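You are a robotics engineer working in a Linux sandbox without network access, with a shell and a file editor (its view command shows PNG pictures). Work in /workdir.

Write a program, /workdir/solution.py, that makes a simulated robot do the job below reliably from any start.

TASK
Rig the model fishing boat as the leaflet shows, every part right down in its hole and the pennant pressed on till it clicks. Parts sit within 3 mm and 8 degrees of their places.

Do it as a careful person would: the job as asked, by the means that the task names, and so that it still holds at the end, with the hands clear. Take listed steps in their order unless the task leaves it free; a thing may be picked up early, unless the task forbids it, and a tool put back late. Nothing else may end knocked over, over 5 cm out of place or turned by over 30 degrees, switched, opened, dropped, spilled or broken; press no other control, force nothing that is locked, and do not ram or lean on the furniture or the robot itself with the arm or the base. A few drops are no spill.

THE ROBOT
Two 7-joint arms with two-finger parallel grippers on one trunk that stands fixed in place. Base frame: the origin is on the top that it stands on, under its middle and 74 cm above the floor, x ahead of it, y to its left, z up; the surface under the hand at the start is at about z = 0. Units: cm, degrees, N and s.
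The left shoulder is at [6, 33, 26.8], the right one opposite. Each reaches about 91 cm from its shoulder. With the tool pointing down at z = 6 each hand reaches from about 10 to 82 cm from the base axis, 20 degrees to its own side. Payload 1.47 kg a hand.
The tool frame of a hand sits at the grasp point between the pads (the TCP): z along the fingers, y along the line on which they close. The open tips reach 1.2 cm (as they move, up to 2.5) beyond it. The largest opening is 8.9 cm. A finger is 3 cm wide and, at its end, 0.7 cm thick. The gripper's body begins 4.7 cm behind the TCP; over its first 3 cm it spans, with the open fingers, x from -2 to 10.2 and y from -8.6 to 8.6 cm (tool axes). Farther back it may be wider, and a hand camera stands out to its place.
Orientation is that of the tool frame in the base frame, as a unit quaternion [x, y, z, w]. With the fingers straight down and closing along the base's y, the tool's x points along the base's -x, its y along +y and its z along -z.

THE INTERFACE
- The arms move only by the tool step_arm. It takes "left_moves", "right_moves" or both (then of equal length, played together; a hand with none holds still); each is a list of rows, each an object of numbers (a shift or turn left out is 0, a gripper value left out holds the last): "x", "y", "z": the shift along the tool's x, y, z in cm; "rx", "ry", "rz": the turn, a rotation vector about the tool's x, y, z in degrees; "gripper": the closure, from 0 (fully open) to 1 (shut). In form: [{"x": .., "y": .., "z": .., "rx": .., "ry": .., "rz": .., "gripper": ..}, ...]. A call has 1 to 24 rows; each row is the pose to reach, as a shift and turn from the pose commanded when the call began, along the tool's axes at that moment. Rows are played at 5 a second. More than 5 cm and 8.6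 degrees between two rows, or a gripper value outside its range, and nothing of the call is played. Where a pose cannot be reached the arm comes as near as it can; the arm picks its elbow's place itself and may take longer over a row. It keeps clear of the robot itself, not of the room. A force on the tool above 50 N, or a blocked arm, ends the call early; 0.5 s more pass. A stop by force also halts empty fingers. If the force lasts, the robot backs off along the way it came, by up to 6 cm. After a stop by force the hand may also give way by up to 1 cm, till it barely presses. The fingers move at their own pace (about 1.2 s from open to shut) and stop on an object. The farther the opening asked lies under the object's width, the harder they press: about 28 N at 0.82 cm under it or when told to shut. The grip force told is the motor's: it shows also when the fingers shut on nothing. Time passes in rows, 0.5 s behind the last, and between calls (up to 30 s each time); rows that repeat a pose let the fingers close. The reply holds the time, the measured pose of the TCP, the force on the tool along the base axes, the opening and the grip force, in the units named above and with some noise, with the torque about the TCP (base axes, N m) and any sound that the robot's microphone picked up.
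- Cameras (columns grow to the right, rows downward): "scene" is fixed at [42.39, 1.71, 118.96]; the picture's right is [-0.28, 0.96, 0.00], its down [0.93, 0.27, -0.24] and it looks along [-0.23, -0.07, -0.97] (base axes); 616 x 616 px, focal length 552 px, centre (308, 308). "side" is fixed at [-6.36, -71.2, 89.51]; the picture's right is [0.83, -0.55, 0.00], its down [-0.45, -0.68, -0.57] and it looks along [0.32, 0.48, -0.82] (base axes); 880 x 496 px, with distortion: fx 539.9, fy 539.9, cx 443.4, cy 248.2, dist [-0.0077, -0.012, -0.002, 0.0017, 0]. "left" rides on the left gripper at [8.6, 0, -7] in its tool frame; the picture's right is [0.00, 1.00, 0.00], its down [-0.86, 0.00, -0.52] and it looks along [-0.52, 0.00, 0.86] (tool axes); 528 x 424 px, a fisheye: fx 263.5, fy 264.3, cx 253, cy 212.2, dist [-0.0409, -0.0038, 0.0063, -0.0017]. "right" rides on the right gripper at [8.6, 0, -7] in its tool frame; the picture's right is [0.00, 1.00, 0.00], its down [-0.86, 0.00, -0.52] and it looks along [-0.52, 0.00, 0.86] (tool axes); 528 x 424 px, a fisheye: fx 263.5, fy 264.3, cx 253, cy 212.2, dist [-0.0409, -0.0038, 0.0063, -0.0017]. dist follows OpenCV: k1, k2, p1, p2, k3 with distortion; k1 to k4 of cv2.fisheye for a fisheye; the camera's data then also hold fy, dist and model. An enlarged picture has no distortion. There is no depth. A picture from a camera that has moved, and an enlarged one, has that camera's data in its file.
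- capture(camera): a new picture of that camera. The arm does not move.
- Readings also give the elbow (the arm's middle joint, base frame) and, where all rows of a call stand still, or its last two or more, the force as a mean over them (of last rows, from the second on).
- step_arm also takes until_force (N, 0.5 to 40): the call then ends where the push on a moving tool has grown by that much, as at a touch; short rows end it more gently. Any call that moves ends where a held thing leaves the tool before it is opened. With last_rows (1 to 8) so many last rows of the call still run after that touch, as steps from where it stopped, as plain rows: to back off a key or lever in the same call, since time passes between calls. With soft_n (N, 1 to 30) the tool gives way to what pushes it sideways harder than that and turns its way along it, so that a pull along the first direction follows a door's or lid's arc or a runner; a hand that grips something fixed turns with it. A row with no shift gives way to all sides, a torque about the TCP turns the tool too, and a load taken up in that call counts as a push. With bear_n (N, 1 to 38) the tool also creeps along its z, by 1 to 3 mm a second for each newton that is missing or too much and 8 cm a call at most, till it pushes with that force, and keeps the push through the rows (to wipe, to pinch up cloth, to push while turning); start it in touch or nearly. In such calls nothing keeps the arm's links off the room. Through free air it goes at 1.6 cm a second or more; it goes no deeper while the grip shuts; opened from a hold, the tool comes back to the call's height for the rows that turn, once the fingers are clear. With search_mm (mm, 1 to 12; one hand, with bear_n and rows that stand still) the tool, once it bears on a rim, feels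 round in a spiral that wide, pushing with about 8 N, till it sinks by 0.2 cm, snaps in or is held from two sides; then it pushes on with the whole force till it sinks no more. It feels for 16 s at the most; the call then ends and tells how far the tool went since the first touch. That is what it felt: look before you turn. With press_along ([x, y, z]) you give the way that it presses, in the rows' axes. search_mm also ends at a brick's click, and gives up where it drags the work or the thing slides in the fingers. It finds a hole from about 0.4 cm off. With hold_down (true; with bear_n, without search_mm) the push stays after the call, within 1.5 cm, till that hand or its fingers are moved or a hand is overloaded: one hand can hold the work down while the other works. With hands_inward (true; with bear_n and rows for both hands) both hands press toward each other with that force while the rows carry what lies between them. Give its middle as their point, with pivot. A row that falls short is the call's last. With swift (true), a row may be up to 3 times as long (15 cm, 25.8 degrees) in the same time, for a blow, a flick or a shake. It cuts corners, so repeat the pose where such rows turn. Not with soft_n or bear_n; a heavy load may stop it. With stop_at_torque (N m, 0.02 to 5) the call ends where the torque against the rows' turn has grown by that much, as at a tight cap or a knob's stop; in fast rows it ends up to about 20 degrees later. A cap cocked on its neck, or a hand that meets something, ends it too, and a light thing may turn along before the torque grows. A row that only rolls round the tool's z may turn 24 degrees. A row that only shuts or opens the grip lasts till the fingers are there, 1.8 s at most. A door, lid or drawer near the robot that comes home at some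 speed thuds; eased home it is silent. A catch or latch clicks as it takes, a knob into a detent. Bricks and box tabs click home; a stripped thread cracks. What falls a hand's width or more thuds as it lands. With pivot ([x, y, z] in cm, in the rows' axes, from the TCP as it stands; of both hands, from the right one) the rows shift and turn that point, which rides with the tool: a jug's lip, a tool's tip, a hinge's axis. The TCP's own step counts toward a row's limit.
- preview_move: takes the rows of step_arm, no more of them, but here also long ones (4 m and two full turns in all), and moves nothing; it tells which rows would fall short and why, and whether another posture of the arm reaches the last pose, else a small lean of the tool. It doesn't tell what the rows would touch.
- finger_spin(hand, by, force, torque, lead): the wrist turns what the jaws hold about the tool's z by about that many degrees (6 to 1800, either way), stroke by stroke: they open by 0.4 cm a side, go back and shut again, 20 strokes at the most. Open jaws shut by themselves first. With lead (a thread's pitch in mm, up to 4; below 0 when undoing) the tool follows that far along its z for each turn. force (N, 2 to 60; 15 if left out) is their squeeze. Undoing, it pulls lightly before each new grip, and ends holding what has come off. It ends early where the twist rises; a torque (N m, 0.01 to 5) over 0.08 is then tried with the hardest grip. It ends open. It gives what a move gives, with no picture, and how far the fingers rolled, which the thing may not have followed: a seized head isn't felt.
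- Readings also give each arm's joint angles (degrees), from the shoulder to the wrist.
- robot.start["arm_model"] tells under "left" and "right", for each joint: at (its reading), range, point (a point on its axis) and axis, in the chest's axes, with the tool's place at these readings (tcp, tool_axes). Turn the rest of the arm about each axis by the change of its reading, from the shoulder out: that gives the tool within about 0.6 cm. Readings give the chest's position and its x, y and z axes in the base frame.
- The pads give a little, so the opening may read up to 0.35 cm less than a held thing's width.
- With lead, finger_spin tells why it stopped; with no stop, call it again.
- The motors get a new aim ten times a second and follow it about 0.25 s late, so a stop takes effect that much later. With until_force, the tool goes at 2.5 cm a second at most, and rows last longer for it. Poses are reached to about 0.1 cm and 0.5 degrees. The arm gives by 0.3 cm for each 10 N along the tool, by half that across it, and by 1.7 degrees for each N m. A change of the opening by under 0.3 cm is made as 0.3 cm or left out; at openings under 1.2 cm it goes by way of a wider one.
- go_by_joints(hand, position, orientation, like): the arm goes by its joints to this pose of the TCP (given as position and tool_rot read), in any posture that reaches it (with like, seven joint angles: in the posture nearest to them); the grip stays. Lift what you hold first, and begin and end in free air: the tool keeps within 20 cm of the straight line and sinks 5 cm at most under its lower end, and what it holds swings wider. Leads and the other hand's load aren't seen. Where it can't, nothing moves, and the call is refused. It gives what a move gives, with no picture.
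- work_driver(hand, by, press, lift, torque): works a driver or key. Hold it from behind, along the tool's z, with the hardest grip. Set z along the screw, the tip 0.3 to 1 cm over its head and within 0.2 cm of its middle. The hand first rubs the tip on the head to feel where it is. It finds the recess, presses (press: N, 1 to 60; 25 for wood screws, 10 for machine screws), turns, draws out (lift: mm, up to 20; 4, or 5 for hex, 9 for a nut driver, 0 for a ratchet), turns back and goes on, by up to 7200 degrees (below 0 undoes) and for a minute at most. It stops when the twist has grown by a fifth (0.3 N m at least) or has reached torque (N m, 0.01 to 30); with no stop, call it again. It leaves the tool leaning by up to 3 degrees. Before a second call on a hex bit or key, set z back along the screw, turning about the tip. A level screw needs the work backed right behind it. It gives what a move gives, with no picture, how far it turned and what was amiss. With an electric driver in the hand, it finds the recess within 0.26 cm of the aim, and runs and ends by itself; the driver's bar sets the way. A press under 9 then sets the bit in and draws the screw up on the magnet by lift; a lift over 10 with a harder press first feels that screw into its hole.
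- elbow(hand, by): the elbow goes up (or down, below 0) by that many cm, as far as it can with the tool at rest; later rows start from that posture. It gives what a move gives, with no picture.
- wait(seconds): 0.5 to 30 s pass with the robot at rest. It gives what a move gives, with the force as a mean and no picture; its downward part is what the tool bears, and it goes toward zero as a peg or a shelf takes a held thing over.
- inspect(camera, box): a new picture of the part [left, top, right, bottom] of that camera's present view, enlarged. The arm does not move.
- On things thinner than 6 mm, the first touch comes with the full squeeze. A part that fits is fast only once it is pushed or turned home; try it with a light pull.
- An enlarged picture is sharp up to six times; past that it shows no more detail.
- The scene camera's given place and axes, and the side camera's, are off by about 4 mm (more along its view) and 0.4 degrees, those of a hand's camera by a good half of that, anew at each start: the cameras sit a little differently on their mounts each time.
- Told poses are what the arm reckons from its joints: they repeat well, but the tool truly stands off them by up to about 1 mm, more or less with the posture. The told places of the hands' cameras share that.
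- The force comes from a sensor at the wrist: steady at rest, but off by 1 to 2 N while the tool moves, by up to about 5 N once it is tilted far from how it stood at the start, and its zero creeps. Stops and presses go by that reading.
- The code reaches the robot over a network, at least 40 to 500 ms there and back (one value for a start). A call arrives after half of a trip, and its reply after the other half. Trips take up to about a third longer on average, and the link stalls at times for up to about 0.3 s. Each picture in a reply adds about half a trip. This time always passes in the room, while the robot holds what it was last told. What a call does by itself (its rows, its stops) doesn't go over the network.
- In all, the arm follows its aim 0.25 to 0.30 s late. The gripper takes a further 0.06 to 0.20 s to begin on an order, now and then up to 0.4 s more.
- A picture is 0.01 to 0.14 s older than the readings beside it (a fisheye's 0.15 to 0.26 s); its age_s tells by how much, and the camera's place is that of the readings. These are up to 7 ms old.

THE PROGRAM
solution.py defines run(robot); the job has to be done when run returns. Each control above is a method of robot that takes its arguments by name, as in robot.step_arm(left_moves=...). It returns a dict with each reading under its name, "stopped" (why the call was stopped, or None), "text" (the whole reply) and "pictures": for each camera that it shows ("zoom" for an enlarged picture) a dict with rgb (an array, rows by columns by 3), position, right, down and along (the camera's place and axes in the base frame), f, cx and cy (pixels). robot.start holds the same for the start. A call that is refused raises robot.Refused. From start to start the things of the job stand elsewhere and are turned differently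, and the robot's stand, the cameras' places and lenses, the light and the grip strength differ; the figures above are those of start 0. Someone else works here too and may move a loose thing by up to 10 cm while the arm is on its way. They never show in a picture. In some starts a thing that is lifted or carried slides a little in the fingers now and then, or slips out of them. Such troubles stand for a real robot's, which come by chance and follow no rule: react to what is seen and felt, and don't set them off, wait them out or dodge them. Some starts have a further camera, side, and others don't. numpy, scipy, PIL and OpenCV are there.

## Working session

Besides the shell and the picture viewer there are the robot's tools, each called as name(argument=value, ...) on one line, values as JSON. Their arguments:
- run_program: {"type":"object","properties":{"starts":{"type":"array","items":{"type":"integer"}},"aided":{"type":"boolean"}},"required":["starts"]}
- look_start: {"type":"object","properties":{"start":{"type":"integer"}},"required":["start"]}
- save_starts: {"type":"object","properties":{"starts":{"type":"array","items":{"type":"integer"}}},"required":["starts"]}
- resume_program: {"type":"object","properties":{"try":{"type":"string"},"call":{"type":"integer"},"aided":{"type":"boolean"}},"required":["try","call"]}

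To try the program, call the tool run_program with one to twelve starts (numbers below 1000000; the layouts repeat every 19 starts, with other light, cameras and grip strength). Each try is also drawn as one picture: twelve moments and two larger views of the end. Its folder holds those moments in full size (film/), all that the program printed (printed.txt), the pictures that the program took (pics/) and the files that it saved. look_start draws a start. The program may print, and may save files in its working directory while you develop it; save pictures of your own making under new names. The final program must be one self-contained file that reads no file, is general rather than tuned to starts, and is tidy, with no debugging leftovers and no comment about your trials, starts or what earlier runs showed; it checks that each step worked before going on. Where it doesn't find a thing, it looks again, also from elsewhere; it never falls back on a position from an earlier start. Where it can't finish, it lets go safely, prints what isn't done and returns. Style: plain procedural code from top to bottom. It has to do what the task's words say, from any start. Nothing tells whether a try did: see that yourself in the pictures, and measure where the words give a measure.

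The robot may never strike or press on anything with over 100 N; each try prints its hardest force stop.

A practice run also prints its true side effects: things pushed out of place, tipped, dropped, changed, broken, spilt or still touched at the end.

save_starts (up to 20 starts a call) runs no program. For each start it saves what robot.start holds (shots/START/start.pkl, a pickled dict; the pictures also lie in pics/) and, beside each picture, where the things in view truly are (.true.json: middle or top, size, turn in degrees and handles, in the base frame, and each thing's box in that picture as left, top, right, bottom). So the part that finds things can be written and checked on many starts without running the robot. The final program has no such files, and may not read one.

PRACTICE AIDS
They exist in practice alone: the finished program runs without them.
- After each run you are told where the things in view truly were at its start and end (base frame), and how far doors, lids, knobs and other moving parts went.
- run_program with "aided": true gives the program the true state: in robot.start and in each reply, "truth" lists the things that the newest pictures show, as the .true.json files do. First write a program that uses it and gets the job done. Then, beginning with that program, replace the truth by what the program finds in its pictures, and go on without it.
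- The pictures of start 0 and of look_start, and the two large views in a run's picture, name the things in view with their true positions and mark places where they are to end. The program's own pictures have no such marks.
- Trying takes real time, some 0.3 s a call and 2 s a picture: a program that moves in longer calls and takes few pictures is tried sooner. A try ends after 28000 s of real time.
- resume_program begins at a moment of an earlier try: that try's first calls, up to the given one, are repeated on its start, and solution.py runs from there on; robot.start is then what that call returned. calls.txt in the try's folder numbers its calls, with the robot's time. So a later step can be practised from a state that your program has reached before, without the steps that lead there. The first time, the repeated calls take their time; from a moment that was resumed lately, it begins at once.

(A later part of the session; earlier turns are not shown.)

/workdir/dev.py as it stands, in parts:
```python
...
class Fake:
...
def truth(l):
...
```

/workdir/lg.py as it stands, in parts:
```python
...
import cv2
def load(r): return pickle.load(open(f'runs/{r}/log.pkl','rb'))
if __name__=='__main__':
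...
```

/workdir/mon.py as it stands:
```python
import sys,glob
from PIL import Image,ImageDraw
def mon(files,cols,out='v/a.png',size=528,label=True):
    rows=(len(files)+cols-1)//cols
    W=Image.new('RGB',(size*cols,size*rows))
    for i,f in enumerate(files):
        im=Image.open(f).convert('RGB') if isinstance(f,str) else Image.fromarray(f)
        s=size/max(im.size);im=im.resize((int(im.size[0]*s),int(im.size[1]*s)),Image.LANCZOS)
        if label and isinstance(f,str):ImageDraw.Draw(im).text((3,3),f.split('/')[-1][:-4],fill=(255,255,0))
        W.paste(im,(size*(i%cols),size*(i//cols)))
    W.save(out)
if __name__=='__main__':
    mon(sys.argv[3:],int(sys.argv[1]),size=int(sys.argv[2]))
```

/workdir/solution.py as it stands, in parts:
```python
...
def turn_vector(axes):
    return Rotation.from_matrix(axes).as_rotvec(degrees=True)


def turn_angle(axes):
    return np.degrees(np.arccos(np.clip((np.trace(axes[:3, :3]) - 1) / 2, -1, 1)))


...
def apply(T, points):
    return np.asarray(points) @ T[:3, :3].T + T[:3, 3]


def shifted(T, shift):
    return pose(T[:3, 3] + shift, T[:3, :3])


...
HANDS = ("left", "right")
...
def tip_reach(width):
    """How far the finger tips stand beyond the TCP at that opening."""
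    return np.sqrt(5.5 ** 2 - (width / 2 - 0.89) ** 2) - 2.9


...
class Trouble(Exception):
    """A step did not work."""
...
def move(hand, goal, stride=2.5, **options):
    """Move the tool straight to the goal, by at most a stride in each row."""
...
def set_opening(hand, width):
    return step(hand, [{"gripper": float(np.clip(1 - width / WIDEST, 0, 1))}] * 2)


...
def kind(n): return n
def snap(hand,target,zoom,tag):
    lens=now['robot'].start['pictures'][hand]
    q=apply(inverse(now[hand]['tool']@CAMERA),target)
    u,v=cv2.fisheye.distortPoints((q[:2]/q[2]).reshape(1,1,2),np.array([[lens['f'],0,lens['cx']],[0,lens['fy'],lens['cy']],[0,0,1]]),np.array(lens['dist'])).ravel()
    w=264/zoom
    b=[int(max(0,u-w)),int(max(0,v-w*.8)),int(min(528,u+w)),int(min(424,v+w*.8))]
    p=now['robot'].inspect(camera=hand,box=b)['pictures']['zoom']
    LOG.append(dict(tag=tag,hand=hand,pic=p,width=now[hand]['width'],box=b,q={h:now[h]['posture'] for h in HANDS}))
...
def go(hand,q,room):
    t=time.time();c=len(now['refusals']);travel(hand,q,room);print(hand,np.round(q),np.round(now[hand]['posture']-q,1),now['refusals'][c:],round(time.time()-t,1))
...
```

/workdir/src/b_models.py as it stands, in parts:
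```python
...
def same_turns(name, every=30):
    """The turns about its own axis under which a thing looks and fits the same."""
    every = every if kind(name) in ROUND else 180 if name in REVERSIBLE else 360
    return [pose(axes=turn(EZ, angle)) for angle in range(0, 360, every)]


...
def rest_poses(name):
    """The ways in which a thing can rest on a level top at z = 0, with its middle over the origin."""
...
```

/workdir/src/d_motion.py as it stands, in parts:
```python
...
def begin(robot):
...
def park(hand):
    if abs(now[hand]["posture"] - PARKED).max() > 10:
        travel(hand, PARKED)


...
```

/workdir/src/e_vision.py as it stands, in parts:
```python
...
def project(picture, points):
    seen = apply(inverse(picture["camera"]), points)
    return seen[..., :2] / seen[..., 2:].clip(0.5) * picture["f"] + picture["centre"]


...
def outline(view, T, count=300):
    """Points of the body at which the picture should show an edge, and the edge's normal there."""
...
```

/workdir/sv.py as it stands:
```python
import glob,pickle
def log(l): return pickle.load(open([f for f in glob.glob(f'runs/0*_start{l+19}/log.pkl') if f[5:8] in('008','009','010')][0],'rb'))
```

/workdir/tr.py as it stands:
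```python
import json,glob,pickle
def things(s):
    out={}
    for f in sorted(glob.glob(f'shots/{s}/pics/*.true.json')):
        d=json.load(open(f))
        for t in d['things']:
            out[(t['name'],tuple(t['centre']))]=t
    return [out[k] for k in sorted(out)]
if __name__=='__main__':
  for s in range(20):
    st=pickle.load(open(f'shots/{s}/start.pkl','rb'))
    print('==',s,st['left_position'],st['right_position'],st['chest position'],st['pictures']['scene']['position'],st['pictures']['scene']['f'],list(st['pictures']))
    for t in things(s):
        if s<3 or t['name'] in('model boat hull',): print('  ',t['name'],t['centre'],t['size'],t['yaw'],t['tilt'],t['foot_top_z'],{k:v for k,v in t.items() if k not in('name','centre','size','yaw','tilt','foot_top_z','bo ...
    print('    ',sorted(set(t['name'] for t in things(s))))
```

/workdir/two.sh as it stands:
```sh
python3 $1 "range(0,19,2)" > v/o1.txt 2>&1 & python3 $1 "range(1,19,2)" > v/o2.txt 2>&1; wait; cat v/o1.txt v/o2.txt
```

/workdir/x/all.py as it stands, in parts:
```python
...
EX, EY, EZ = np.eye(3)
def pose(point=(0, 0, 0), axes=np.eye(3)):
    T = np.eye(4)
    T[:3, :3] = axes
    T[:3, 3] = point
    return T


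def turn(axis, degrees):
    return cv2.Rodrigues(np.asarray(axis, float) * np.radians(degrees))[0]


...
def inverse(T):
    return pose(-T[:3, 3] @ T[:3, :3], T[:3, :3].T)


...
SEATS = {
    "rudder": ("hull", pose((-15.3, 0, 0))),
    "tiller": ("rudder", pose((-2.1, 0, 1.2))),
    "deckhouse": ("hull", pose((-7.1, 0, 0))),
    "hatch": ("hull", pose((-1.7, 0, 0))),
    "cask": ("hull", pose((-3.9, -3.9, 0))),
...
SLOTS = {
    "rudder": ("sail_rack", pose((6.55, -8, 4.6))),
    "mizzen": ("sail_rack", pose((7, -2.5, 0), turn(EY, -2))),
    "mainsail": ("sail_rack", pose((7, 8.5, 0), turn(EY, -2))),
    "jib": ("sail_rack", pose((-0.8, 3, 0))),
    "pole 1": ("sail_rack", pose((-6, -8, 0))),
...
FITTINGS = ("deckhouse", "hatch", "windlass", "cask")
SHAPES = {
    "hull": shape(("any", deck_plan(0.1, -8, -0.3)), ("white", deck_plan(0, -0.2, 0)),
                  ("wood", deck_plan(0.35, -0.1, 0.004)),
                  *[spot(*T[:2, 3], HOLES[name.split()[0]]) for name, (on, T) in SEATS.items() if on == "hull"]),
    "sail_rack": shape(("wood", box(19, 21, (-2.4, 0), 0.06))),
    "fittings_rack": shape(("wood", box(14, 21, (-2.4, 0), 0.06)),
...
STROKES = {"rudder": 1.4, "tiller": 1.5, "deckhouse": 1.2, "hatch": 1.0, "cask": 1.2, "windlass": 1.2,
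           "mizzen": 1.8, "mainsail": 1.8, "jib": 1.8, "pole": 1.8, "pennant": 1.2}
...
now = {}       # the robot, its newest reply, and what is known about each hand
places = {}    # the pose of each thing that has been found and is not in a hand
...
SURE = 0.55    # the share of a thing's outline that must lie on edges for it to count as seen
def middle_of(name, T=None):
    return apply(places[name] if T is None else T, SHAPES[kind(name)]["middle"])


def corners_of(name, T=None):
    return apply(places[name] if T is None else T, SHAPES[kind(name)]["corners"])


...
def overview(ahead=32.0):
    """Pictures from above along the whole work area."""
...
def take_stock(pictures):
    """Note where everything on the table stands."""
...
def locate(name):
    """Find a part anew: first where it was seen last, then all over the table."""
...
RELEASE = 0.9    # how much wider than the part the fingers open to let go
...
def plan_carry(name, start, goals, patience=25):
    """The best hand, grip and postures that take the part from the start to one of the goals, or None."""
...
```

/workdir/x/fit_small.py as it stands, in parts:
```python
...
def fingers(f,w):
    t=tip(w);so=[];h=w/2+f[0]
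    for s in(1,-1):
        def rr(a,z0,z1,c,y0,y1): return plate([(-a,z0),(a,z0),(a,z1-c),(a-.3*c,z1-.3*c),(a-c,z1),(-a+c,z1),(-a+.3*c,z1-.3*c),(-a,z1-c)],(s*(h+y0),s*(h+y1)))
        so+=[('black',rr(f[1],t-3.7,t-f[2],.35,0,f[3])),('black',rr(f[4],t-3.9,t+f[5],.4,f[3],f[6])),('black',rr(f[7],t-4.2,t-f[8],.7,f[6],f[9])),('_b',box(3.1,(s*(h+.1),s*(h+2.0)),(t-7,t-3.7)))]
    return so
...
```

View /workdir/start0/pics/000_side.png

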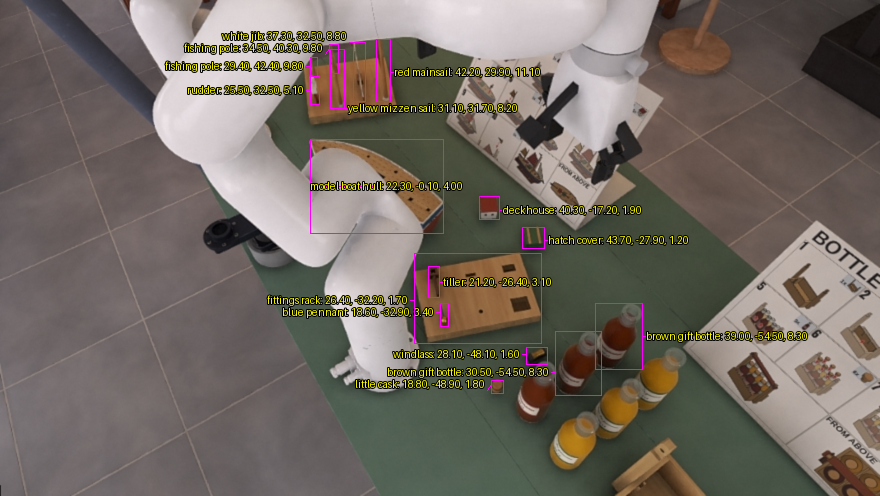

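```bash
cd /workdir && cat > tp.py <<'E'
from dev import *
import sys
def setup(l):
    begin(Fake(l));places.update(pickle.load(open(f'x/places{l}.pkl','rb')));now['floor']=0
    tr=truth(l)
    for n in FITTINGS:
        if n in tr: places[n]=tr[n]
    if l==14:
        r=[T for T in rest_poses('cask') if abs(T[2,2])<.5][0];places['cask']=pose((16.6,-31.6,0),turn(EZ,40))@r
def lean(T): return np.degrees(np.arccos(-T[2,2]))
if __name__=='__main__':
  for l in eval(sys.argv[1]):
    setup(l);s=f'L{l}';T0=time.time()
    for n,(on,seat) in SEATS.items():
        t0=time.time()
        p=plan_carry(n,places[n],[places[on]@seat@S for S in same_turns(n)])
        if p is None: s+=f' | {n} NONE {time.time()-t0:.0f}s'
        else:
            H=inverse(p['hold'])
            s+=f" | {n[:4]} {p['hand'][0]} {p['cost']:.1f} {lean(p['pick']['part']@H):.0f}/{lean(p['put']['part']@H):.0f} w{p['width']}"
        places[n]=places[on]@seat
    print(s,f'{time.time()-T0:.0f}s',flush=True)
E
sh two.sh tp.py
```

```text
L0 | rudd r 2.6 0/0 w3.4 | till l 1.1 0/0 w1.8 | deck l 0.4 15/15 w4 | hatc r 0.8 0/0 w4.05 | cask r 2.2 0/0 w1.89 | wind r 1.0 0/0 w3.1 | mizz r 0.5 13/15 w0.7 | main l 0.4 13/15 w0.88 | jib l 0.9 0/0 w0.2 | pole l 0.6 15/15 w0.72 | pole l 0.6 15/15 w0.72 | penn l 2.6 15/15 w1.29 8s
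L2 | rudd r 2.1 0/0 w3.4 | till r 1.7 15/15 w1.8 | deck l 0.5 15/15 w3.6 | hatc r 0.9 0/0 w4.05 | cask r 1.1 15/15 w1.89 | wind r 2.1 0/0 w3.1 | mizz r 0.5 13/15 w0.7 | main r 0.5 13/15 w0.88 | jib r 1.0 0/0 w0.2 | pole l 1.3 15/15 w0.72 | pole r 0.7 15/15 w0.72 | penn r 1.1 0/0 w1.29 6s
L4 | rudd r 3.1 15/15 w3.4 | till l 1.4 0/0 w1.8 | deckhouse NONE 0s | hatc l 1.1 15/15 w4.05 | cask r 1.0 15/15 w1.89 | wind r 2.1 0/0 w3.1 | mizz r 1.0 28/30 w0.7 | main l 0.4 13/15 w0.88 | jib l 0.8 0/0 w0.2 | pole l 0.6 15/15 w0.72 | pole l 0.7 15/15 w0.72 | penn l 1.0 15/15 w1.29 8s
L6 | rudd l 2.2 15/15 w3.4 | till l 2.0 30/30 w1.8 | deck l 1.1 15/15 w3.6 | hatc l 4.2 0/0 w3.6 | cask l 0.8 15/15 w1.89 | wind l 1.3 0/0 w3.1 | mizz l 0.4 13/15 w0.7 | main l 0.5 13/15 w0.88 | jib l 1.6 15/15 w0.2 | pole l 0.7 15/15 w0.72 | pole l 0.7 15/15 w0.72 | penn l 1.1 15/15 w1.29 8s
L8 | rudd r 2.5 45/45 w1.2 | till r 1.1 0/0 w1.8 | deck l 1.0 15/15 w3.6 | hatc r 1.0 15/15 w4.05 | cask r 1.4 15/15 w1.89 | wind r 0.7 15/15 w3.1 | mizz l 0.8 13/15 w0.7 | main l 0.6 13/15 w0.88 | jib l 0.7 15/15 w0.2 | pole l 0.7 15/15 w0.72 | pole l 0.7 15/15 w0.72 | penn r 1.2 0/0 w1.29 8s
L10 | rudd l 2.1 0/0 w3.4 | till r 0.8 0/0 w1.8 | deck r 0.4 15/15 w4 | hatc r 0.9 0/0 w4.05 | cask r 0.7 0/0 w1.89 | wind r 0.9 15/15 w3.1 | mizz l 0.7 13/15 w0.7 | main l 0.7 13/15 w0.88 | jib l 7.5 90/90 w0.2 | pole l 1.1 15/15 w0.72 | pole l 0.7 15/15 w0.72 | penn r 0.9 0/0 w1.29 9s
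L12 | rudd r 2.4 45/45 w1.2 | till r 1.0 0/0 w1.8 | deck l 0.7 15/15 w4 | hatc l 0.8 0/0 w4.05 | cask l 1.1 15/15 w1.89 | wind l 0.6 15/15 w3.1 | mizz l 0.5 13/15 w0.7 | main l 0.7 13/15 w0.88 | jib l 0.8 15/15 w0.2 | pole l 0.6 15/15 w0.72 | pole l 0.5 15/15 w0.72 | penn l 0.7 15/15 w1.29 6s
L14 | rudd r 2.9 45/45 w1.2 | till l 1.2 0/0 w1.8 | deck r 0.4 15/15 w4 | hatc l 0.9 0/0 w4.05 | cask NONE 0s | wind l 0.7 15/15 w3.1 | mizz l 0.7 13/15 w0.7 | main l 0.4 13/15 w0.88 | jib l 0.7 15/15 w0.2 | pole l 0.9 15/15 w0.72 | pole l 0.6 15/15 w0.72 | penn l 1.3 30/30 w1.29 5s
L16 | rudd l 2.4 15/15 w3.4 | till l 1.2 0/0 w1.8 | deck l 0.7 15/15 w3.6 | hatc r 1.0 15/15 w4.05 | cask r 0.7 0/0 w1.89 | wind r 1.6 15/15 w1.2 | mizz l 0.8 2/0 w0.7 | main l 0.4 13/15 w0.88 | jib l 0.7 0/0 w0.2 | pole l 0.7 15/15 w0.72 | pole l 0.6 15/15 w0.72 | penn l 0.9 15/15 w1.29 8s
L18 | rudd r 2.4 45/45 w1.2 | till l 1.6 0/0 w1.8 | deck l 0.7 15/15 w3.6 | hatc r 0.8 0/0 w4.05 | cask l 1.2 15/15 w1.89 | wind l 0.6 15/15 w3.1 | mizz l 0.6 13/15 w0.7 | main l 0.7 13/15 w0.88 | jib l 0.6 15/15 w0.2 | pole l 0.7 15/15 w0.72 | pole l 0.7 15/15 w0.72 | penn l 1.8 15/15 w1.29 7s
L1 | rudd l 3.5 30/30 w3.4 | till r 2.1 15/15 w1.8 | deck l 4.2 10/75 w4 | hatc r 0.9 0/0 w4.05 | cask l 1.1 15/15 w1.89 | wind r 0.5 15/15 w3.1 | mizz l 1.1 16/15 w0.67 | main l 0.7 17/15 w0.88 | jib l 0.9 0/0 w0.2 | pole l 0.7 15/15 w0.72 | pole l 0.7 15/15 w0.72 | penn l 0.7 15/15 w1.29 8s
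L3 | rudd r 2.5 15/15 w3.4 | till r 2.6 0/0 w1.8 | deck r 0.6 15/15 w3.6 | hatc l 0.9 0/0 w4.05 | cask l 1.1 15/15 w1.89 | wind l 0.9 0/0 w3.1 | mizz r 0.5 13/15 w0.7 | main l 0.4 17/15 w0.88 | jib l 0.6 15/15 w0.2 | pole l 0.7 15/15 w0.72 | pole l 0.6 15/15 w0.72 | penn l 0.8 15/15 w1.29 6s
L5 | rudd l 2.6 15/15 w3.4 | till r 1.1 0/0 w1.8 | deckhouse NONE 0s | hatc l 0.8 0/0 w4.05 | cask l 0.7 0/0 w1.89 | wind r 0.7 15/15 w3.1 | mizz l 0.6 13/15 w0.7 | main l 0.4 13/15 w0.88 | jib l 0.9 0/0 w0.2 | pole l 0.7 15/15 w0.72 | pole l 0.7 15/15 w0.72 | penn l 1.1 0/0 w1.29 7s
L7 | rudd l 3.5 0/0 w3.4 | till l 0.9 0/0 w1.8 | deck l 0.6 15/15 w4 | hatc l 0.9 0/0 w4.05 | cask r 1.5 15/15 w1.89 | wind l 0.7 15/15 w3.1 | mizz l 0.9 17/15 w0.7 | main l 0.6 13/15 w0.88 | jib l 0.9 0/0 w0.2 | pole l 0.7 15/15 w0.72 | pole l 0.7 15/15 w0.72 | penn l 1.2 30/30 w1.29 7s
L9 | rudd l 2.5 0/0 w3.4 | till l 1.3 0/0 w1.8 | deck l 0.6 15/15 w3.6 | hatc r 0.9 15/15 w4.05 | cask l 1.2 15/15 w1.89 | wind r 1.1 0/0 w3.1 | mizz l 0.5 13/15 w0.7 | main l 0.4 13/15 w0.88 | jib l 0.8 15/15 w0.2 | pole l 0.7 15/15 w0.72 | pole l 0.7 15/15 w0.72 | penn l 0.9 15/15 w1.29 6s
L11 | rudd r 2.5 45/45 w1.2 | till l 1.0 0/0 w1.8 | deck l 0.9 30/30 w3.6 | hatc l 1.1 0/0 w4.05 | cask r 0.7 0/0 w1.89 | wind l 0.8 0/0 w3.1 | mizz l 0.9 2/0 w0.7 | main l 0.4 17/15 w0.88 | jib l 0.6 15/15 w0.2 | pole l 0.8 15/15 w0.72 | pole l 0.6 15/15 w0.72 | penn l 0.7 15/15 w1.29 10s
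L13 | rudd l 2.6 0/0 w3.4 | till r 0.8 0/0 w1.8 | deck r 0.5 15/15 w4 | hatc l 1.4 15/15 w4.05 | cask r 1.1 15/15 w1.89 | wind r 0.6 15/15 w3.1 | mizz l 0.6 13/15 w0.7 | main l 0.7 13/15 w0.88 | jib l 2.0 15/15 w0.2 | pole l 0.9 15/15 w0.72 | pole l 0.7 15/15 w0.72 | penn r 0.8 0/0 w1.29 10s
L15 | rudd l 2.7 15/15 w3.4 | till l 1.6 0/0 w1.8 | deck r 0.5 15/15 w3.6 | hatc r 0.8 0/0 w4.05 | cask r 1.1 15/15 w1.89 | wind r 0.6 15/15 w3.1 | mizz l 0.7 13/15 w0.7 | main l 0.5 13/15 w0.88 | jib l 0.8 15/15 w0.2 | pole l 0.6 15/15 w0.72 | pole l 0.6 15/15 w0.72 | penn l 1.0 15/15 w1.29 6s
L17 | rudd l 2.3 0/0 w3.4 | till r 0.8 0/0 w1.8 | deck l 0.8 15/15 w4 | hatc r 1.4 0/0 w4.05 | cask r 0.7 0/0 w1.89 | wind l 1.3 15/15 w3.1 | mizz l 0.7 13/15 w0.7 | main l 0.5 13/15 w0.88 | jib l 1.4 0/0 w0.2 | pole l 0.7 15/15 w0.72 | pole l 0.6 15/15 w0.72 | penn l 0.9 15/15 w1.29 6s
```

```bash
cd /workdir && cat > src/h_job.py <<'E'
# ---------------------------------------------------------------- taking and fitting parts


def riders(name):
    """The parts that stand on this thing and move with it."""
    if name == "hull":
        return now["seated"]
    return [part for part, (rack, _) in SLOTS.items() if rack == name and in_slot(part)]


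def in_slot(name):
    rack, slot = SLOTS[name]
    off = inverse(places[rack] @ slot) @ places.get(name, pose())
    return np.linalg.norm(off[:3, 3]) < 1.5 and off[2, 2] > 0.98


def note_place(name, T):
    change = T @ inverse(places[name])
    for thing in [name, *riders(name)]:
        places[thing] = change @ places[thing]


def measure(name, pictures, point, play):
    """Match a standing thing anew; its play is along the base's axes and about the point."""
    T, support = fit([view_of(picture, name) for picture in pictures], places[name], pose(point), play)
    if support < SURE:
        raise Trouble(f"the {name} is not where it was")
    note_place(name, T)


def portraits(hand, name, T):
    """A picture of the whole part and, if it is long, one of its foot."""
    pictures = [snap(hand, corners_of(name, T), 5)]
    if SHAPES[kind(name)]["radius"] > 4:
        pictures.append(snap(hand, T[:3, 3], 5))
    return pictures


def measure_hold(hand):
    """See how the part lies in the fingers."""
    arm = now[hand]
    name = arm["holds"]
    views = [view_of(picture, name) for picture in portraits(hand, name, arm["tool"] @ arm["hold"])]
    pads = arm["tool"] @ pose((0, 0, tip_reach(arm["width"]) - 1))
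    T, support = fit(views, arm["tool"] @ arm["hold"], pads, (0.1, 0.1, 0.1, 0.02, 0.03, 0.03))
    arm["hold"] = inverse(arm["tool"]) @ T


def glide(hand, goal, force=10):
    """Move straight to the goal through what should be free air."""
    stopped = move(hand, goal, 0.5, until_force=force)["stopped"]
    if stopped:
        raise Trouble(f"the {hand} hand was stopped: {stopped}")


def take(name, plan):
    hand, grip = plan["hand"], inverse(plan["hold"])
    arm = now[hand]
    lean = 0.035 if in_slot(name) else 0.003
    set_opening(hand, plan["width"] + plan["slack"])
    go(hand, plan["pick"]["back_posture"])
    pictures = []
    for distance in (3, 0, None):
        pictures += portraits(hand, name, places[name])
        measure(name, pictures, places[name][:3, 3], (0.4, 0.4, 0.15, lean, lean, 0.1))
        if distance is not None:
            glide(hand, places[name] @ grip @ pose(-distance * EZ), 6)
    set_opening(hand, 0)
    if abs(arm["width"] - plan["width"]) > 0.4:
        raise Trouble(f"the fingers have not got the {name}")
    arm.update(holds=name, hold=inverse(arm["tool"]) @ places.pop(name))
    glide(hand, shifted(arm["tool"], plan["pick"]["up"] * EZ), 25)


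def insert(name, plan):
    hand = plan["hand"]
    arm = now[hand]
    on, seat = SEATS[name]
    stroke = STROKES[kind(name)]
    seat = min((seat @ T for T in same_turns(name)), key=lambda T: turn_angle(inverse(places[on] @ T) @ plan["put"]["part"]))
    go(hand, plan["put"]["up_posture"])
    pictures = [snap(hand, (places[on] @ seat)[:3, 3], 16)]
    for height in (stroke + 2, stroke + 0.4, stroke + 0.3):
        point = (places[on] @ seat)[:3, 3]
        pictures.append(snap(hand, point, 7))
        measure(on, pictures, point, (0.3, 0.3, 0.15, 0.004, 0.004, 0.02))
        measure_hold(hand)
        glide(hand, places[on] @ seat @ pose(height * EZ) @ inverse(arm["hold"]), 6)
    for force in (5, 12) + (35,) * (name == "pennant"):
        move(hand, places[on] @ seat @ pose(-(0.3 + 0.03 * force) * EZ) @ inverse(arm["hold"]), 0.1, until_force=force)
        off = inverse(places[on] @ seat) @ arm["tool"] @ arm["hold"]
        print("   off", off[:3, 3], turn_vector(off[:3, :3]))
    set_opening(hand, plan["width"] + RELEASE)
    arm.update(holds=None, hold=None)
    places[name] = places[on] @ seat
    now["seated"].append(name)
    measure(name, portraits(hand, name, places[name]), point, (0.01, 0.01, 0.5, 0.01, 0.01, 0.02))
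    glide(hand, arm["tool"] @ pose(-plan["put"]["back"] * EZ))


def run(robot):
    begin(robot)
    for hand in HANDS:
        tool = now[hand]["tool"]
        move(hand, shifted(tool, max(0, 40 - tool[2, 3]) * EZ), 4)
    take_stock(overview())
    for name, (on, seat) in SEATS.items():
        if name in FITTINGS:
            locate(name)
        plan = plan_carry(name, places[name], [places[on] @ seat @ T for T in same_turns(name)])
        take(name, plan)
        insert(name, plan)
    for hand in HANDS:
        park(hand)
E
cat > x/debug.py <<'E'


# ======== DEV ONLY
import pickle, time, traceback
np.set_printoptions(precision=2, suppress=True, linewidth=200)
DBG = dict(n=0, calls=0, t0=time.time(), raw=[])
def _draw(view, T):
    im = cv2.resize(view["rgb"], None, fx=1.5, fy=1.5, interpolation=cv2.INTER_CUBIC)
    for u in project(view, apply(T, outline(view, T, 200)[0])):
        cv2.circle(im, tuple(np.round(u * 1.5 + .25).astype(int).tolist()), 1, (0, 255, 255), -1)
    return im
_rp = read_picture
def read_picture(hand, shot):
    p = _rp(hand, shot); p["rgb"] = shot["rgb"]; p["id"] = len(DBG["raw"]); DBG["raw"].append(0)
    small = {k: v for k, v in p.items() if k not in ("smooth", "slopes", "distances", "rgb")}
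    small["jpg"] = cv2.imencode(".jpg", shot["rgb"][..., ::-1], [cv2.IMWRITE_JPEG_QUALITY, 97, cv2.IMWRITE_JPEG_SAMPLING_FACTOR, 0x111111])[1]
    DBG["raw"][-1] = small
    return p
_vo = view_of
def view_of(picture, name, *a):
    return dict(_vo(picture, name, *a), name=name)
_fit = fit
FITS = []
def fit(views, T, frame, play):
    R, s = _fit(views, T, frame, play)
    d = inverse(frame) @ R @ inverse(T) @ frame
    print(f"  fit{len(FITS)} {views[0]['name']} p{[v['id'] for v in views]} sup {s:.2f} d {d[:3,3]} r {turn_vector(d[:3,:3]).round(1)}")
    FITS.append(dict(name=views[0]["name"], views=[(v["id"], v["screens"]) for v in views], T=T, frame=frame, play=play, R=R, s=s))
    return R, s
_search = search
def search(name, pictures, allowed, spots):
    r = _search(name, pictures, allowed, spots)
    print("  search", name, [p["id"] for p in pictures], [(round(float(s), 2), middle_of(name, T).round(1).tolist(), round(float(T[2, 2]), 1)) for s, T in r[:3]])
    return r
class _Spy:
    def __init__(s, r): s._r = r; s.start = r.start; s.Refused = r.Refused
    def __getattr__(s, k):
        f = getattr(s._r, k)
        def g(**kw):
            DBG["calls"] += 1
            try: r = f(**kw)
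            except s.Refused as e:
                print("  REFUSED", k, e); raise
            if k != "inspect":
                h = kw.get("hand") or ("left" if "left_moves" in kw else "right")
                snd = [l for l in r["text"].split("\n") if "sound" in l.lower() or "click" in l.lower() or "thud" in l.lower() or "short" in l.lower() or "search" in l.lower()]
                print(f"  #{DBG['calls']} t{r['clock']:.0f} {k[:4]} {h[0]} {r[h+'_position']} F{r[h+'_wrist_force']} M{r[h+'_ft_torque']} w{r[h+'_grip_width']}", {a: b for a, b in kw.items() if np.isscalar(b) and a != 'hand'} or "", (r["stopped"] or "")[:70], snd or "")
            return r
        return g
def _trace(fn):
    def g(*a, **k):
        print(">", fn.__name__, *[x for x in a if isinstance(x, str)], f"[{time.time()-DBG['t0']:.0f}s]")
        STATES[DBG["calls"]] = pickle.dumps((dict(places), {k: v for k, v in now.items() if k not in ("robot", "refusals")}))
        return fn(*a, **k)
    return g
STATES = {}
for _n in TRACED: globals()[_n] = _trace(globals()[_n])
_run = run
def run(robot):
    try: _run(_Spy(robot))
    except Exception: traceback.print_exc(file=__import__("sys").stdout)
    pickle.dump(dict(raw=DBG["raw"], fits=FITS, states=STATES), open("log.pkl", "wb"))
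    print(f"END {time.time()-DBG['t0']:.0f}s", "\n" * 3000)
E
cat > mk.sh <<'E'
cd /workdir; (cat src/*.py; echo "TRACED=[n for n in 'take insert locate confirm relay set_down recover press take_stock refind final_check'.split() if n in globals()]"; cat x/debug.py $@) > solution.py
E
sh mk.sh; python3 -c "import solution"
```

```text
(no output)
```

run_program(starts=[9])

```text
start 9: the program ran to its end; ended at 147 s after 63 calls; force stops 0; side effects: none; picture: runs/011_start9/film.png
truly, at the start (base frame, cm): model boat hull middle [26.6, 10.7, 4.0], turned 111.0 degrees; red mainsail middle [44.9, 40.7, 11.1], turned -91.0 degrees; white jib middle [39.4, 41.4, 8.8], turned -91.0 degrees; yellow mizzen sail middle [33.9, 38.4, 8.2], turned -91.0 degrees; fishing pole middle [28.4, 47.7, 9.8], turned -91.0 degrees; fishing pole middle [33.9, 47.7, 9.8], turned -91.0 degrees; deckhouse middle [17.2, -13.4, 1.9], turned 53.0 degrees; hatch cover middle [46.5, -14.8, 1.2], turned 64.0 degrees; windlass middle [38.4, -32.3, 1.6], turned 109.0 degrees; little cask middle [14.7, -23.1, 1.8], turned 88.0 degrees; rudder middle [28.3, 37.2, 5.1], turned -91.0 degrees; tiller middle [25.5, -20.1, 3.1], turned -90.0 degrees; blue pennant middle [25.5, -27.0, 3.4], turned -90.0 degrees; leaflet middle [58.4, 15.1, 13.3], turned -91.0 degrees; brown gift bottle middle [39.0, -39.5, 8.3], turned -76.0 degrees; fittings rack middle [32.5, -23.5, 1.7], turned -90.0 degrees
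truly, at the end (base frame, cm): model boat hull middle [26.6, 10.7, 4.0], turned 111.0 degrees; red mainsail middle [44.9, 40.7, 11.1], turned -91.0 degrees; white jib middle [39.4, 41.4, 8.8], turned -91.0 degrees; yellow mizzen sail middle [33.9, 38.4, 8.2], turned -91.0 degrees; fishing pole middle [28.4, 47.7, 9.8], turned -91.0 degrees; fishing pole middle [33.9, 47.7, 9.8], turned -91.0 degrees; deckhouse middle [17.2, -13.4, 1.9], turned 53.0 degrees; hatch cover middle [46.5, -14.8, 1.2], turned 64.0 degrees; windlass middle [38.4, -32.3, 1.6], turned 109.0 degrees; little cask middle [14.7, -23.1, 1.8], turned 88.0 degrees; rudder middle [32.8, -5.4, 6.0], turned 111.0 degrees; tiller middle [30.9, -25.0, 3.1], turned -93.0 degrees; blue pennant middle [25.5, -27.0, 3.4], turned -90.0 degrees; fittings rack middle [32.5, -23.5, 1.7], turned -90.0 degrees; brown gift bottle middle [22.0, -39.5, 8.3], turned -100.0 degrees; brown gift bottle middle [30.5, -39.5, 8.3], turned -88.0 degrees
```

```bash
cd /workdir && grep -v '^\s*$' runs/011_start9/printed.txt | cut -c1-220
```

```text
  #1 t1 step l [37.66, 10.64, 39.96] F[-0.2, 0.1, -0.2] M[-0.01, -0.05, 0.0] w8.89   
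  #2 t3 step r [41.16, -21.13, 40.07] F[0.0, 0.0, -0.1] M[0.01, -0.01, 0.0] w8.89   
  #3 t6 go_b l [47.93, 44.35, 43.08] F[0.0, 0.0, 0.0] M[0.02, 0.0, 0.0] w8.89   
  #4 t9 go_b l [24.72, 77.5, 44.63] F[0.4, 0.0, 0.0] M[-0.01, 0.05, 0.0] w8.89   
  #5 t12 go_b r [31.95, -21.29, 45.86] F[0.2, -0.4, 0.7] M[0.04, 0.03, 0.0] w8.89   
  #6 t14 step r [31.98, -21.3, 45.86] F[0.3, -0.5, 0.8] M[0.03, 0.03, 0.01] w1.98   
  #8 t18 step r [31.97, -21.3, 45.84] F[0.4, -0.5, 0.9] M[0.04, 0.05, 0.01] w8.89   
  #12 t23 go_b r [26.6, -48.17, 45.86] F[-0.3, -0.4, 0.6] M[0.03, -0.04, 0.0] w8.89   
  #14 t28 go_b r [24.82, -77.49, 44.63] F[0.0, 0.6, -0.5] M[-0.1, 0.0, 0.0] w8.89   
  #15 t32 go_b l [26.52, 41.82, 45.88] F[0.1, 0.3, 0.0] M[-0.04, 0.01, -0.01] w8.89   
  #16 t34 step l [26.54, 41.83, 45.88] F[0.1, 0.2, 0.0] M[-0.02, 0.02, 0.0] w2.01   
  #18 t38 step l [26.54, 41.83, 45.87] F[0.1, 0.2, -0.1] M[-0.03, 0.01, -0.01] w8.85   
  #22 t43 go_b l [26.49, 18.1, 45.89] F[-0.2, 0.3, -0.1] M[-0.03, -0.03, -0.01] w8.85   
  #24 t47 go_b l [28.92, 69.43, 45.92] F[0.0, 0.0, 0.1] M[-0.01, 0.01, 0.0] w8.85   
> take_stock [35s]
  search hull [3, 4, 8, 9, 10] [(1.31, [26.5, 10.7, 4.0], 1.0), (0.5, [39.7, 46.5, 4.0], 1.0), (0.49, [42.4, 36.3, 4.0], 1.0)]
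  search fittings_rack [3, 4, 8, 9, 10] [(1.27, [32.4, -23.6, 1.2], 1.0), (0.83, [36.4, 44.1, 1.2], 1.0), (0.81, [32.8, 40.7, 1.2], 1.0)]
  search sail_rack [3, 4, 8, 9, 10] [(1.2, [36.4, 41.7, 1.2], 1.0), (0.8, [58.2, 4.4, 1.2], 1.0), (0.58, [24.9, -68.3, 1.2], 1.0)]
  search bottle [3, 4, 8, 9, 10] [(1.13, [30.3, -39.5, 8.2], 1.0), (0.99, [38.9, -39.9, 8.2], 1.0), (0.96, [21.7, -39.8, 8.2], 1.0)]
  search deckhouse [3, 4, 8, 9, 10] [(1.11, [17.2, -13.5, 1.9], 1.0), (0.58, [2.6, 67.7, 1.7], 0.1), (0.4, [26.6, 9.0, 9.9], -1.0)]
  search hatch [3, 4, 8, 9, 10] [(1.02, [46.4, -14.9, 1.2], 1.0), (0.41, [50.5, 38.2, 1.8], -0.0)]
  search windlass [3, 4, 8, 9, 10] [(0.84, [38.3, -32.4, 1.5], 1.0), (0.4, [14.5, -23.2, 1.6], 0.6)]
  search cask [3, 4, 8, 9, 10] [(0.98, [14.2, -23.4, 1.8], -1.0), (0.55, [28.3, 47.5, 1.8], 1.0), (0.45, [28.7, 38.1, 4.2], -1.0)]
> take rudder [57s]
  #26 t72 step l [28.79, 69.52, 45.91] F[0.1, 0.0, 0.0] M[0.01, 0.01, 0.0] w5.24   
  #27 t74 go_b l [29.73, 33.23, 51.13] F[0.0, 0.2, -0.4] M[-0.03, -0.02, -0.01] w5.24   
  #28 t77 go_b l [28.29, 36.29, 15.68] F[-0.2, 0.0, -0.1] M[0.0, -0.04, 0.0] w5.24   
  fit0 rudder p[11, 12] sup 0.95 d [-0.04  0.05 -0.05] r [ 0.3 -0.4 -0.5]
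  #31 t82 step l [28.3, 36.19, 12.54] F[0.0, 0.0, -0.2] M[0.01, 0.0, -0.01] w5.24 {'until_force': 6}  
  fit1 rudder p[11, 12, 13, 14] sup 0.93 d [-0.01  0.   -0.02] r [ 0.1  0.  -0.2]
  #34 t86 step l [28.33, 36.26, 9.48] F[-0.1, -0.1, -0.1] M[0.02, -0.02, 0.0] w5.24 {'until_force': 6}  
  fit2 rudder p[11, 12, 13, 14, 15, 16] sup 0.90 d [ 0.01 -0.    0.02] r [-0.   0.1  0.1]
  #37 t91 step l [28.35, 36.27, 9.52] F[-0.1, -0.1, 0.2] M[0.0, -0.02, 0.0] w3.38   
  #38 t97 step l [28.34, 36.22, 20.04] F[-0.1, 0.0, -0.4] M[0.0, -0.02, -0.01] w3.38 {'until_force': 25}  
> insert rudder [92s]
  #39 t100 go_b l [18.14, 13.87, 39.06] F[-0.1, 0.0, -0.4] M[0.0, 0.0, -0.01] w3.38   
  #40 t102 go_b l [32.28, -4.59, 22.72] F[-0.1, 0.2, -0.1] M[-0.02, -0.02, 0.0] w3.38   
  fit3 hull p[17, 18] sup 0.94 d [ 0.12 -0.04 -0.15] r [ 0.   0.3 -0. ]
  fit4 rudder p[19, 20] sup 0.89 d [0.03 0.06 0.11] r [-0.  -0.8 -0.1]
  #45 t111 step l [32.43, -4.55, 13.91] F[0.2, 0.1, -0.3] M[-0.01, 0.03, 0.0] w3.38 {'until_force': 6}  
  fit5 hull p[17, 18, 21] sup 0.91 d [ 0.01 -0.   -0.  ] r [0.1 0.2 0.1]
  fit6 rudder p[22, 23] sup 0.84 d [ 0.03  0.01 -0.03] r [-0.1 -0.1  0. ]
  #49 t116 step l [32.51, -4.57, 12.24] F[0.0, 0.1, -0.3] M[-0.01, -0.01, 0.0] w3.38 {'until_force': 6}  
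  fit7 hull p[17, 18, 21, 24] sup 0.87 d [0.01 0.   0.01] r [0.  0.3 0.1]
  fit8 rudder p[25, 26] sup 0.80 d [ 0. -0.  0.] r [-0.   0.  -0.2]
  #53 t121 step l [32.55, -4.6, 12.13] F[-0.1, 0.0, -0.3] M[-0.01, -0.02, 0.0] w3.38 {'until_force': 6}  
  #54 t126 step l [32.52, -4.55, 10.52] F[-0.2, -0.1, 0.2] M[0.0, 0.0, -0.01] w3.38 {'until_force': 5} stopped in row 20 (left hand): the force on the tool changed by as muc 
   off [ 0.06  0.01 -0.01] [0.05 0.09 0.35]
  #55 t129 step l [32.54, -4.6, 10.52] F[-0.1, 0.2, 0.3] M[0.01, -0.01, -0.01] w3.38 {'until_force': 12} stopped in row 7 (left hand): the force on the tool changed by as much 
   off [ 0.   -0.01 -0.01] [-0.07  0.11 -0.23]
  #56 t130 step l [32.55, -4.6, 10.52] F[0.1, 0.0, -0.1] M[0.0, 0.0, -0.01] w4.29   
  fit9 rudder p[27, 28] sup 0.65 d [ 0.   -0.    0.15] r [ 1.7 -0.5 -0.6]
  #59 t136 step l [32.68, -4.58, 16.52] F[0.0, 0.2, -0.4] M[-0.02, -0.02, -0.01] w4.29 {'until_force': 10}  
> take tiller [136s]
  #60 t138 step l [32.67, -4.58, 16.49] F[0.0, 0.1, -0.5] M[-0.02, -0.01, -0.01] w3.61   
  #61 t140 go_b l [35.67, -10.72, 25.74] F[0.0, 0.0, -0.5] M[-0.01, -0.01, -0.01] w3.61   
  #62 t146 go_b l [25.4, -18.06, 9.67] F[-0.1, 0.0, -0.1] M[-0.01, -0.02, -0.01] w3.61   
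  fit10 tiller p[29] sup 0.08 d [-0.24  1.74 -0.12] r [-1.7 -0.2 -0.7]
Traceback (most recent call last):
  File "solution.py", line 1489, in run
    try: _run(_Spy(robot))
         ~~~~^^^^^^^^^^^^^
  File "solution.py", line 1425, in run
    take(name, plan)
    ~~~~^^^^^^^^^^^^
  File "solution.py", line 1483, in g
    return fn(*a, **k)
  File "solution.py", line 1379, in take
    measure(name, pictures, places[name][:3, 3], (0.4, 0.4, 0.15, lean, lean, 0.1))
    ~~~~~~~^^^^^^^^^^^^^^^^^^^^^^^^^^^^^^^^^^^^^^^^^^^^^^^^^^^^^^^^^^^^^^^^^^^^^^^^
  File "solution.py", line 1341, in measure
    raise Trouble(f"the {name} is not where it was")
<run_path>.Trouble: the tiller is not where it was
END 143s 
```

View /workdir/runs/011_start9/film.png

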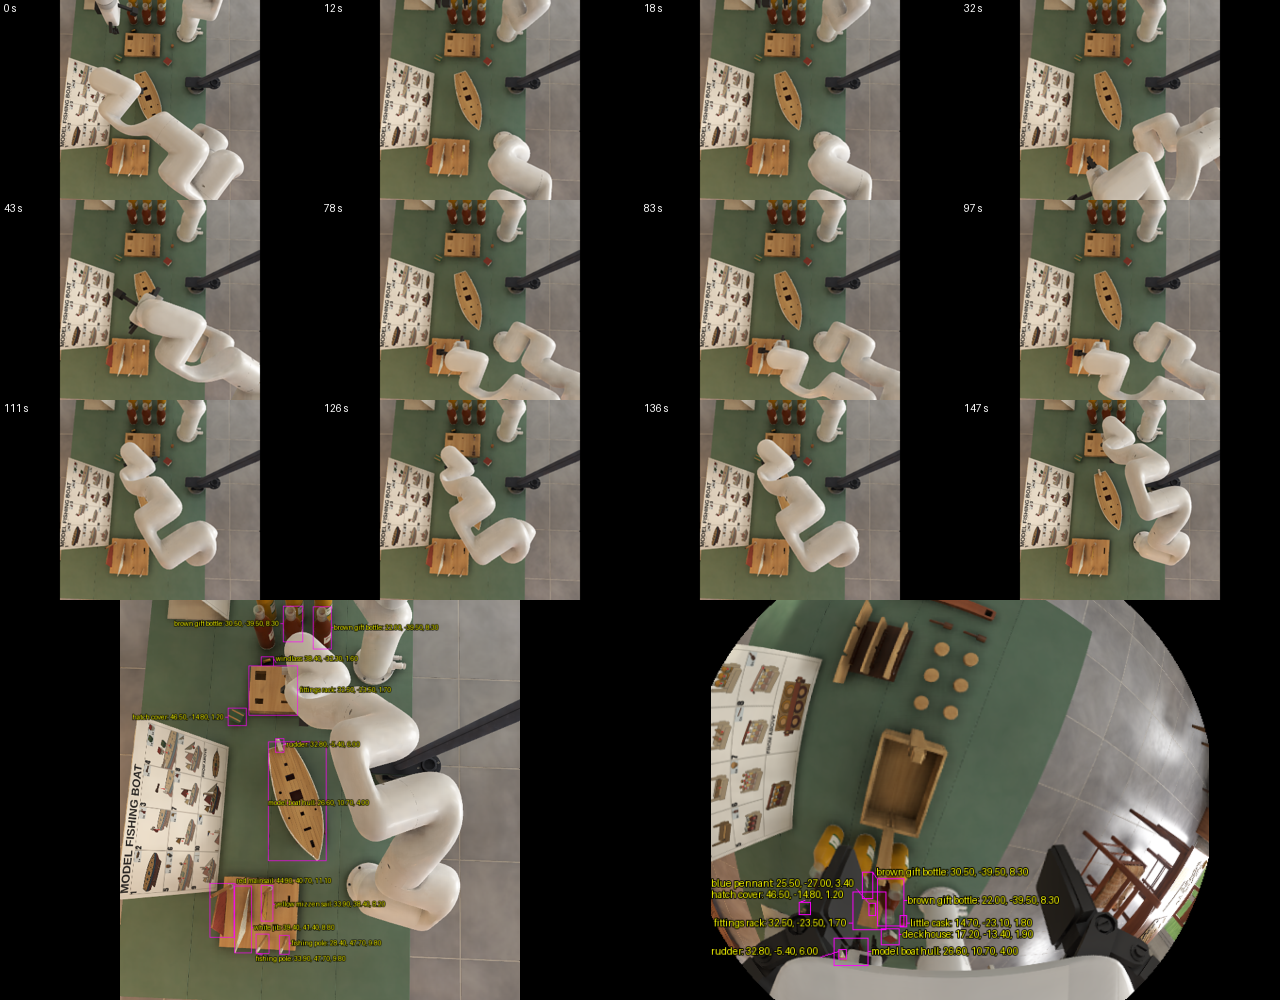

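```bash
cd /workdir && cat > fv.py <<'E'
from dev import *
import sys
def load(r):
    d=glob.glob(f'runs/{r}')[-1];L=pickle.load(open(d+'/log.pkl','rb'));return L
def picture(L,i):
    p=dict(L['raw'][i]);rgb=cv2.imdecode(p['jpg'],1)[...,::-1].copy()
    smooth = cv2.GaussianBlur(rgb.astype(np.float32), (0, 0), 1.0)
    slopes = np.array([cv2.Sobel(smooth, -1, 1, 0), cv2.Sobel(smooth, -1, 0, 1)]) / 8
    return dict(p,rgb=rgb,smooth=smooth,slopes=slopes,distances=[])
def views(L,k):
    F=L['fits'][k];return [dict(picture(L,i),body=SHAPES[kind(F['name'])],screens=s) for i,s in F['views']]
def over(v,T,tag='',z=2):
    im=cv2.resize(v['rgb'],None,fx=z,fy=z,interpolation=cv2.INTER_CUBIC)
    if T is not None:
      for u in project(v,apply(T,outline(v,T,200)[0])): cv2.circle(im,tuple(np.round(u*z+(z-1)/2).astype(int).tolist()),2,(0,255,255),-1)
    cv2.putText(im,tag,(6,36),0,1.2,(255,255,0),3);return im
def state(L,call):
    k=max(c for c in L['states'] if c<=call);P,N=pickle.loads(L['states'][k]);places.clear();places.update(P);now.clear();now.update(N,refusals=[])
if __name__=='__main__':
    L=load(sys.argv[1]);ims=[]
    for a in sys.argv[4:]:
        if a[0]=='p': ims.append(over(picture(L,int(a[1:])),None,a));continue
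        k,_,sel=a.partition(':');k=int(k);V=views(L,k)
        for v in (V if not sel else [V[int(j)] for j in sel.split(',')]): ims.append(over(v,L['fits'][k]['R'],f"fit{k} p{v['id']}"))
    mon(ims,int(sys.argv[2]),size=int(sys.argv[3]))
E
python3 fv.py 011_start9 4 400 2:0,4,5 7 8 9 10
```

```text
(no output)
```

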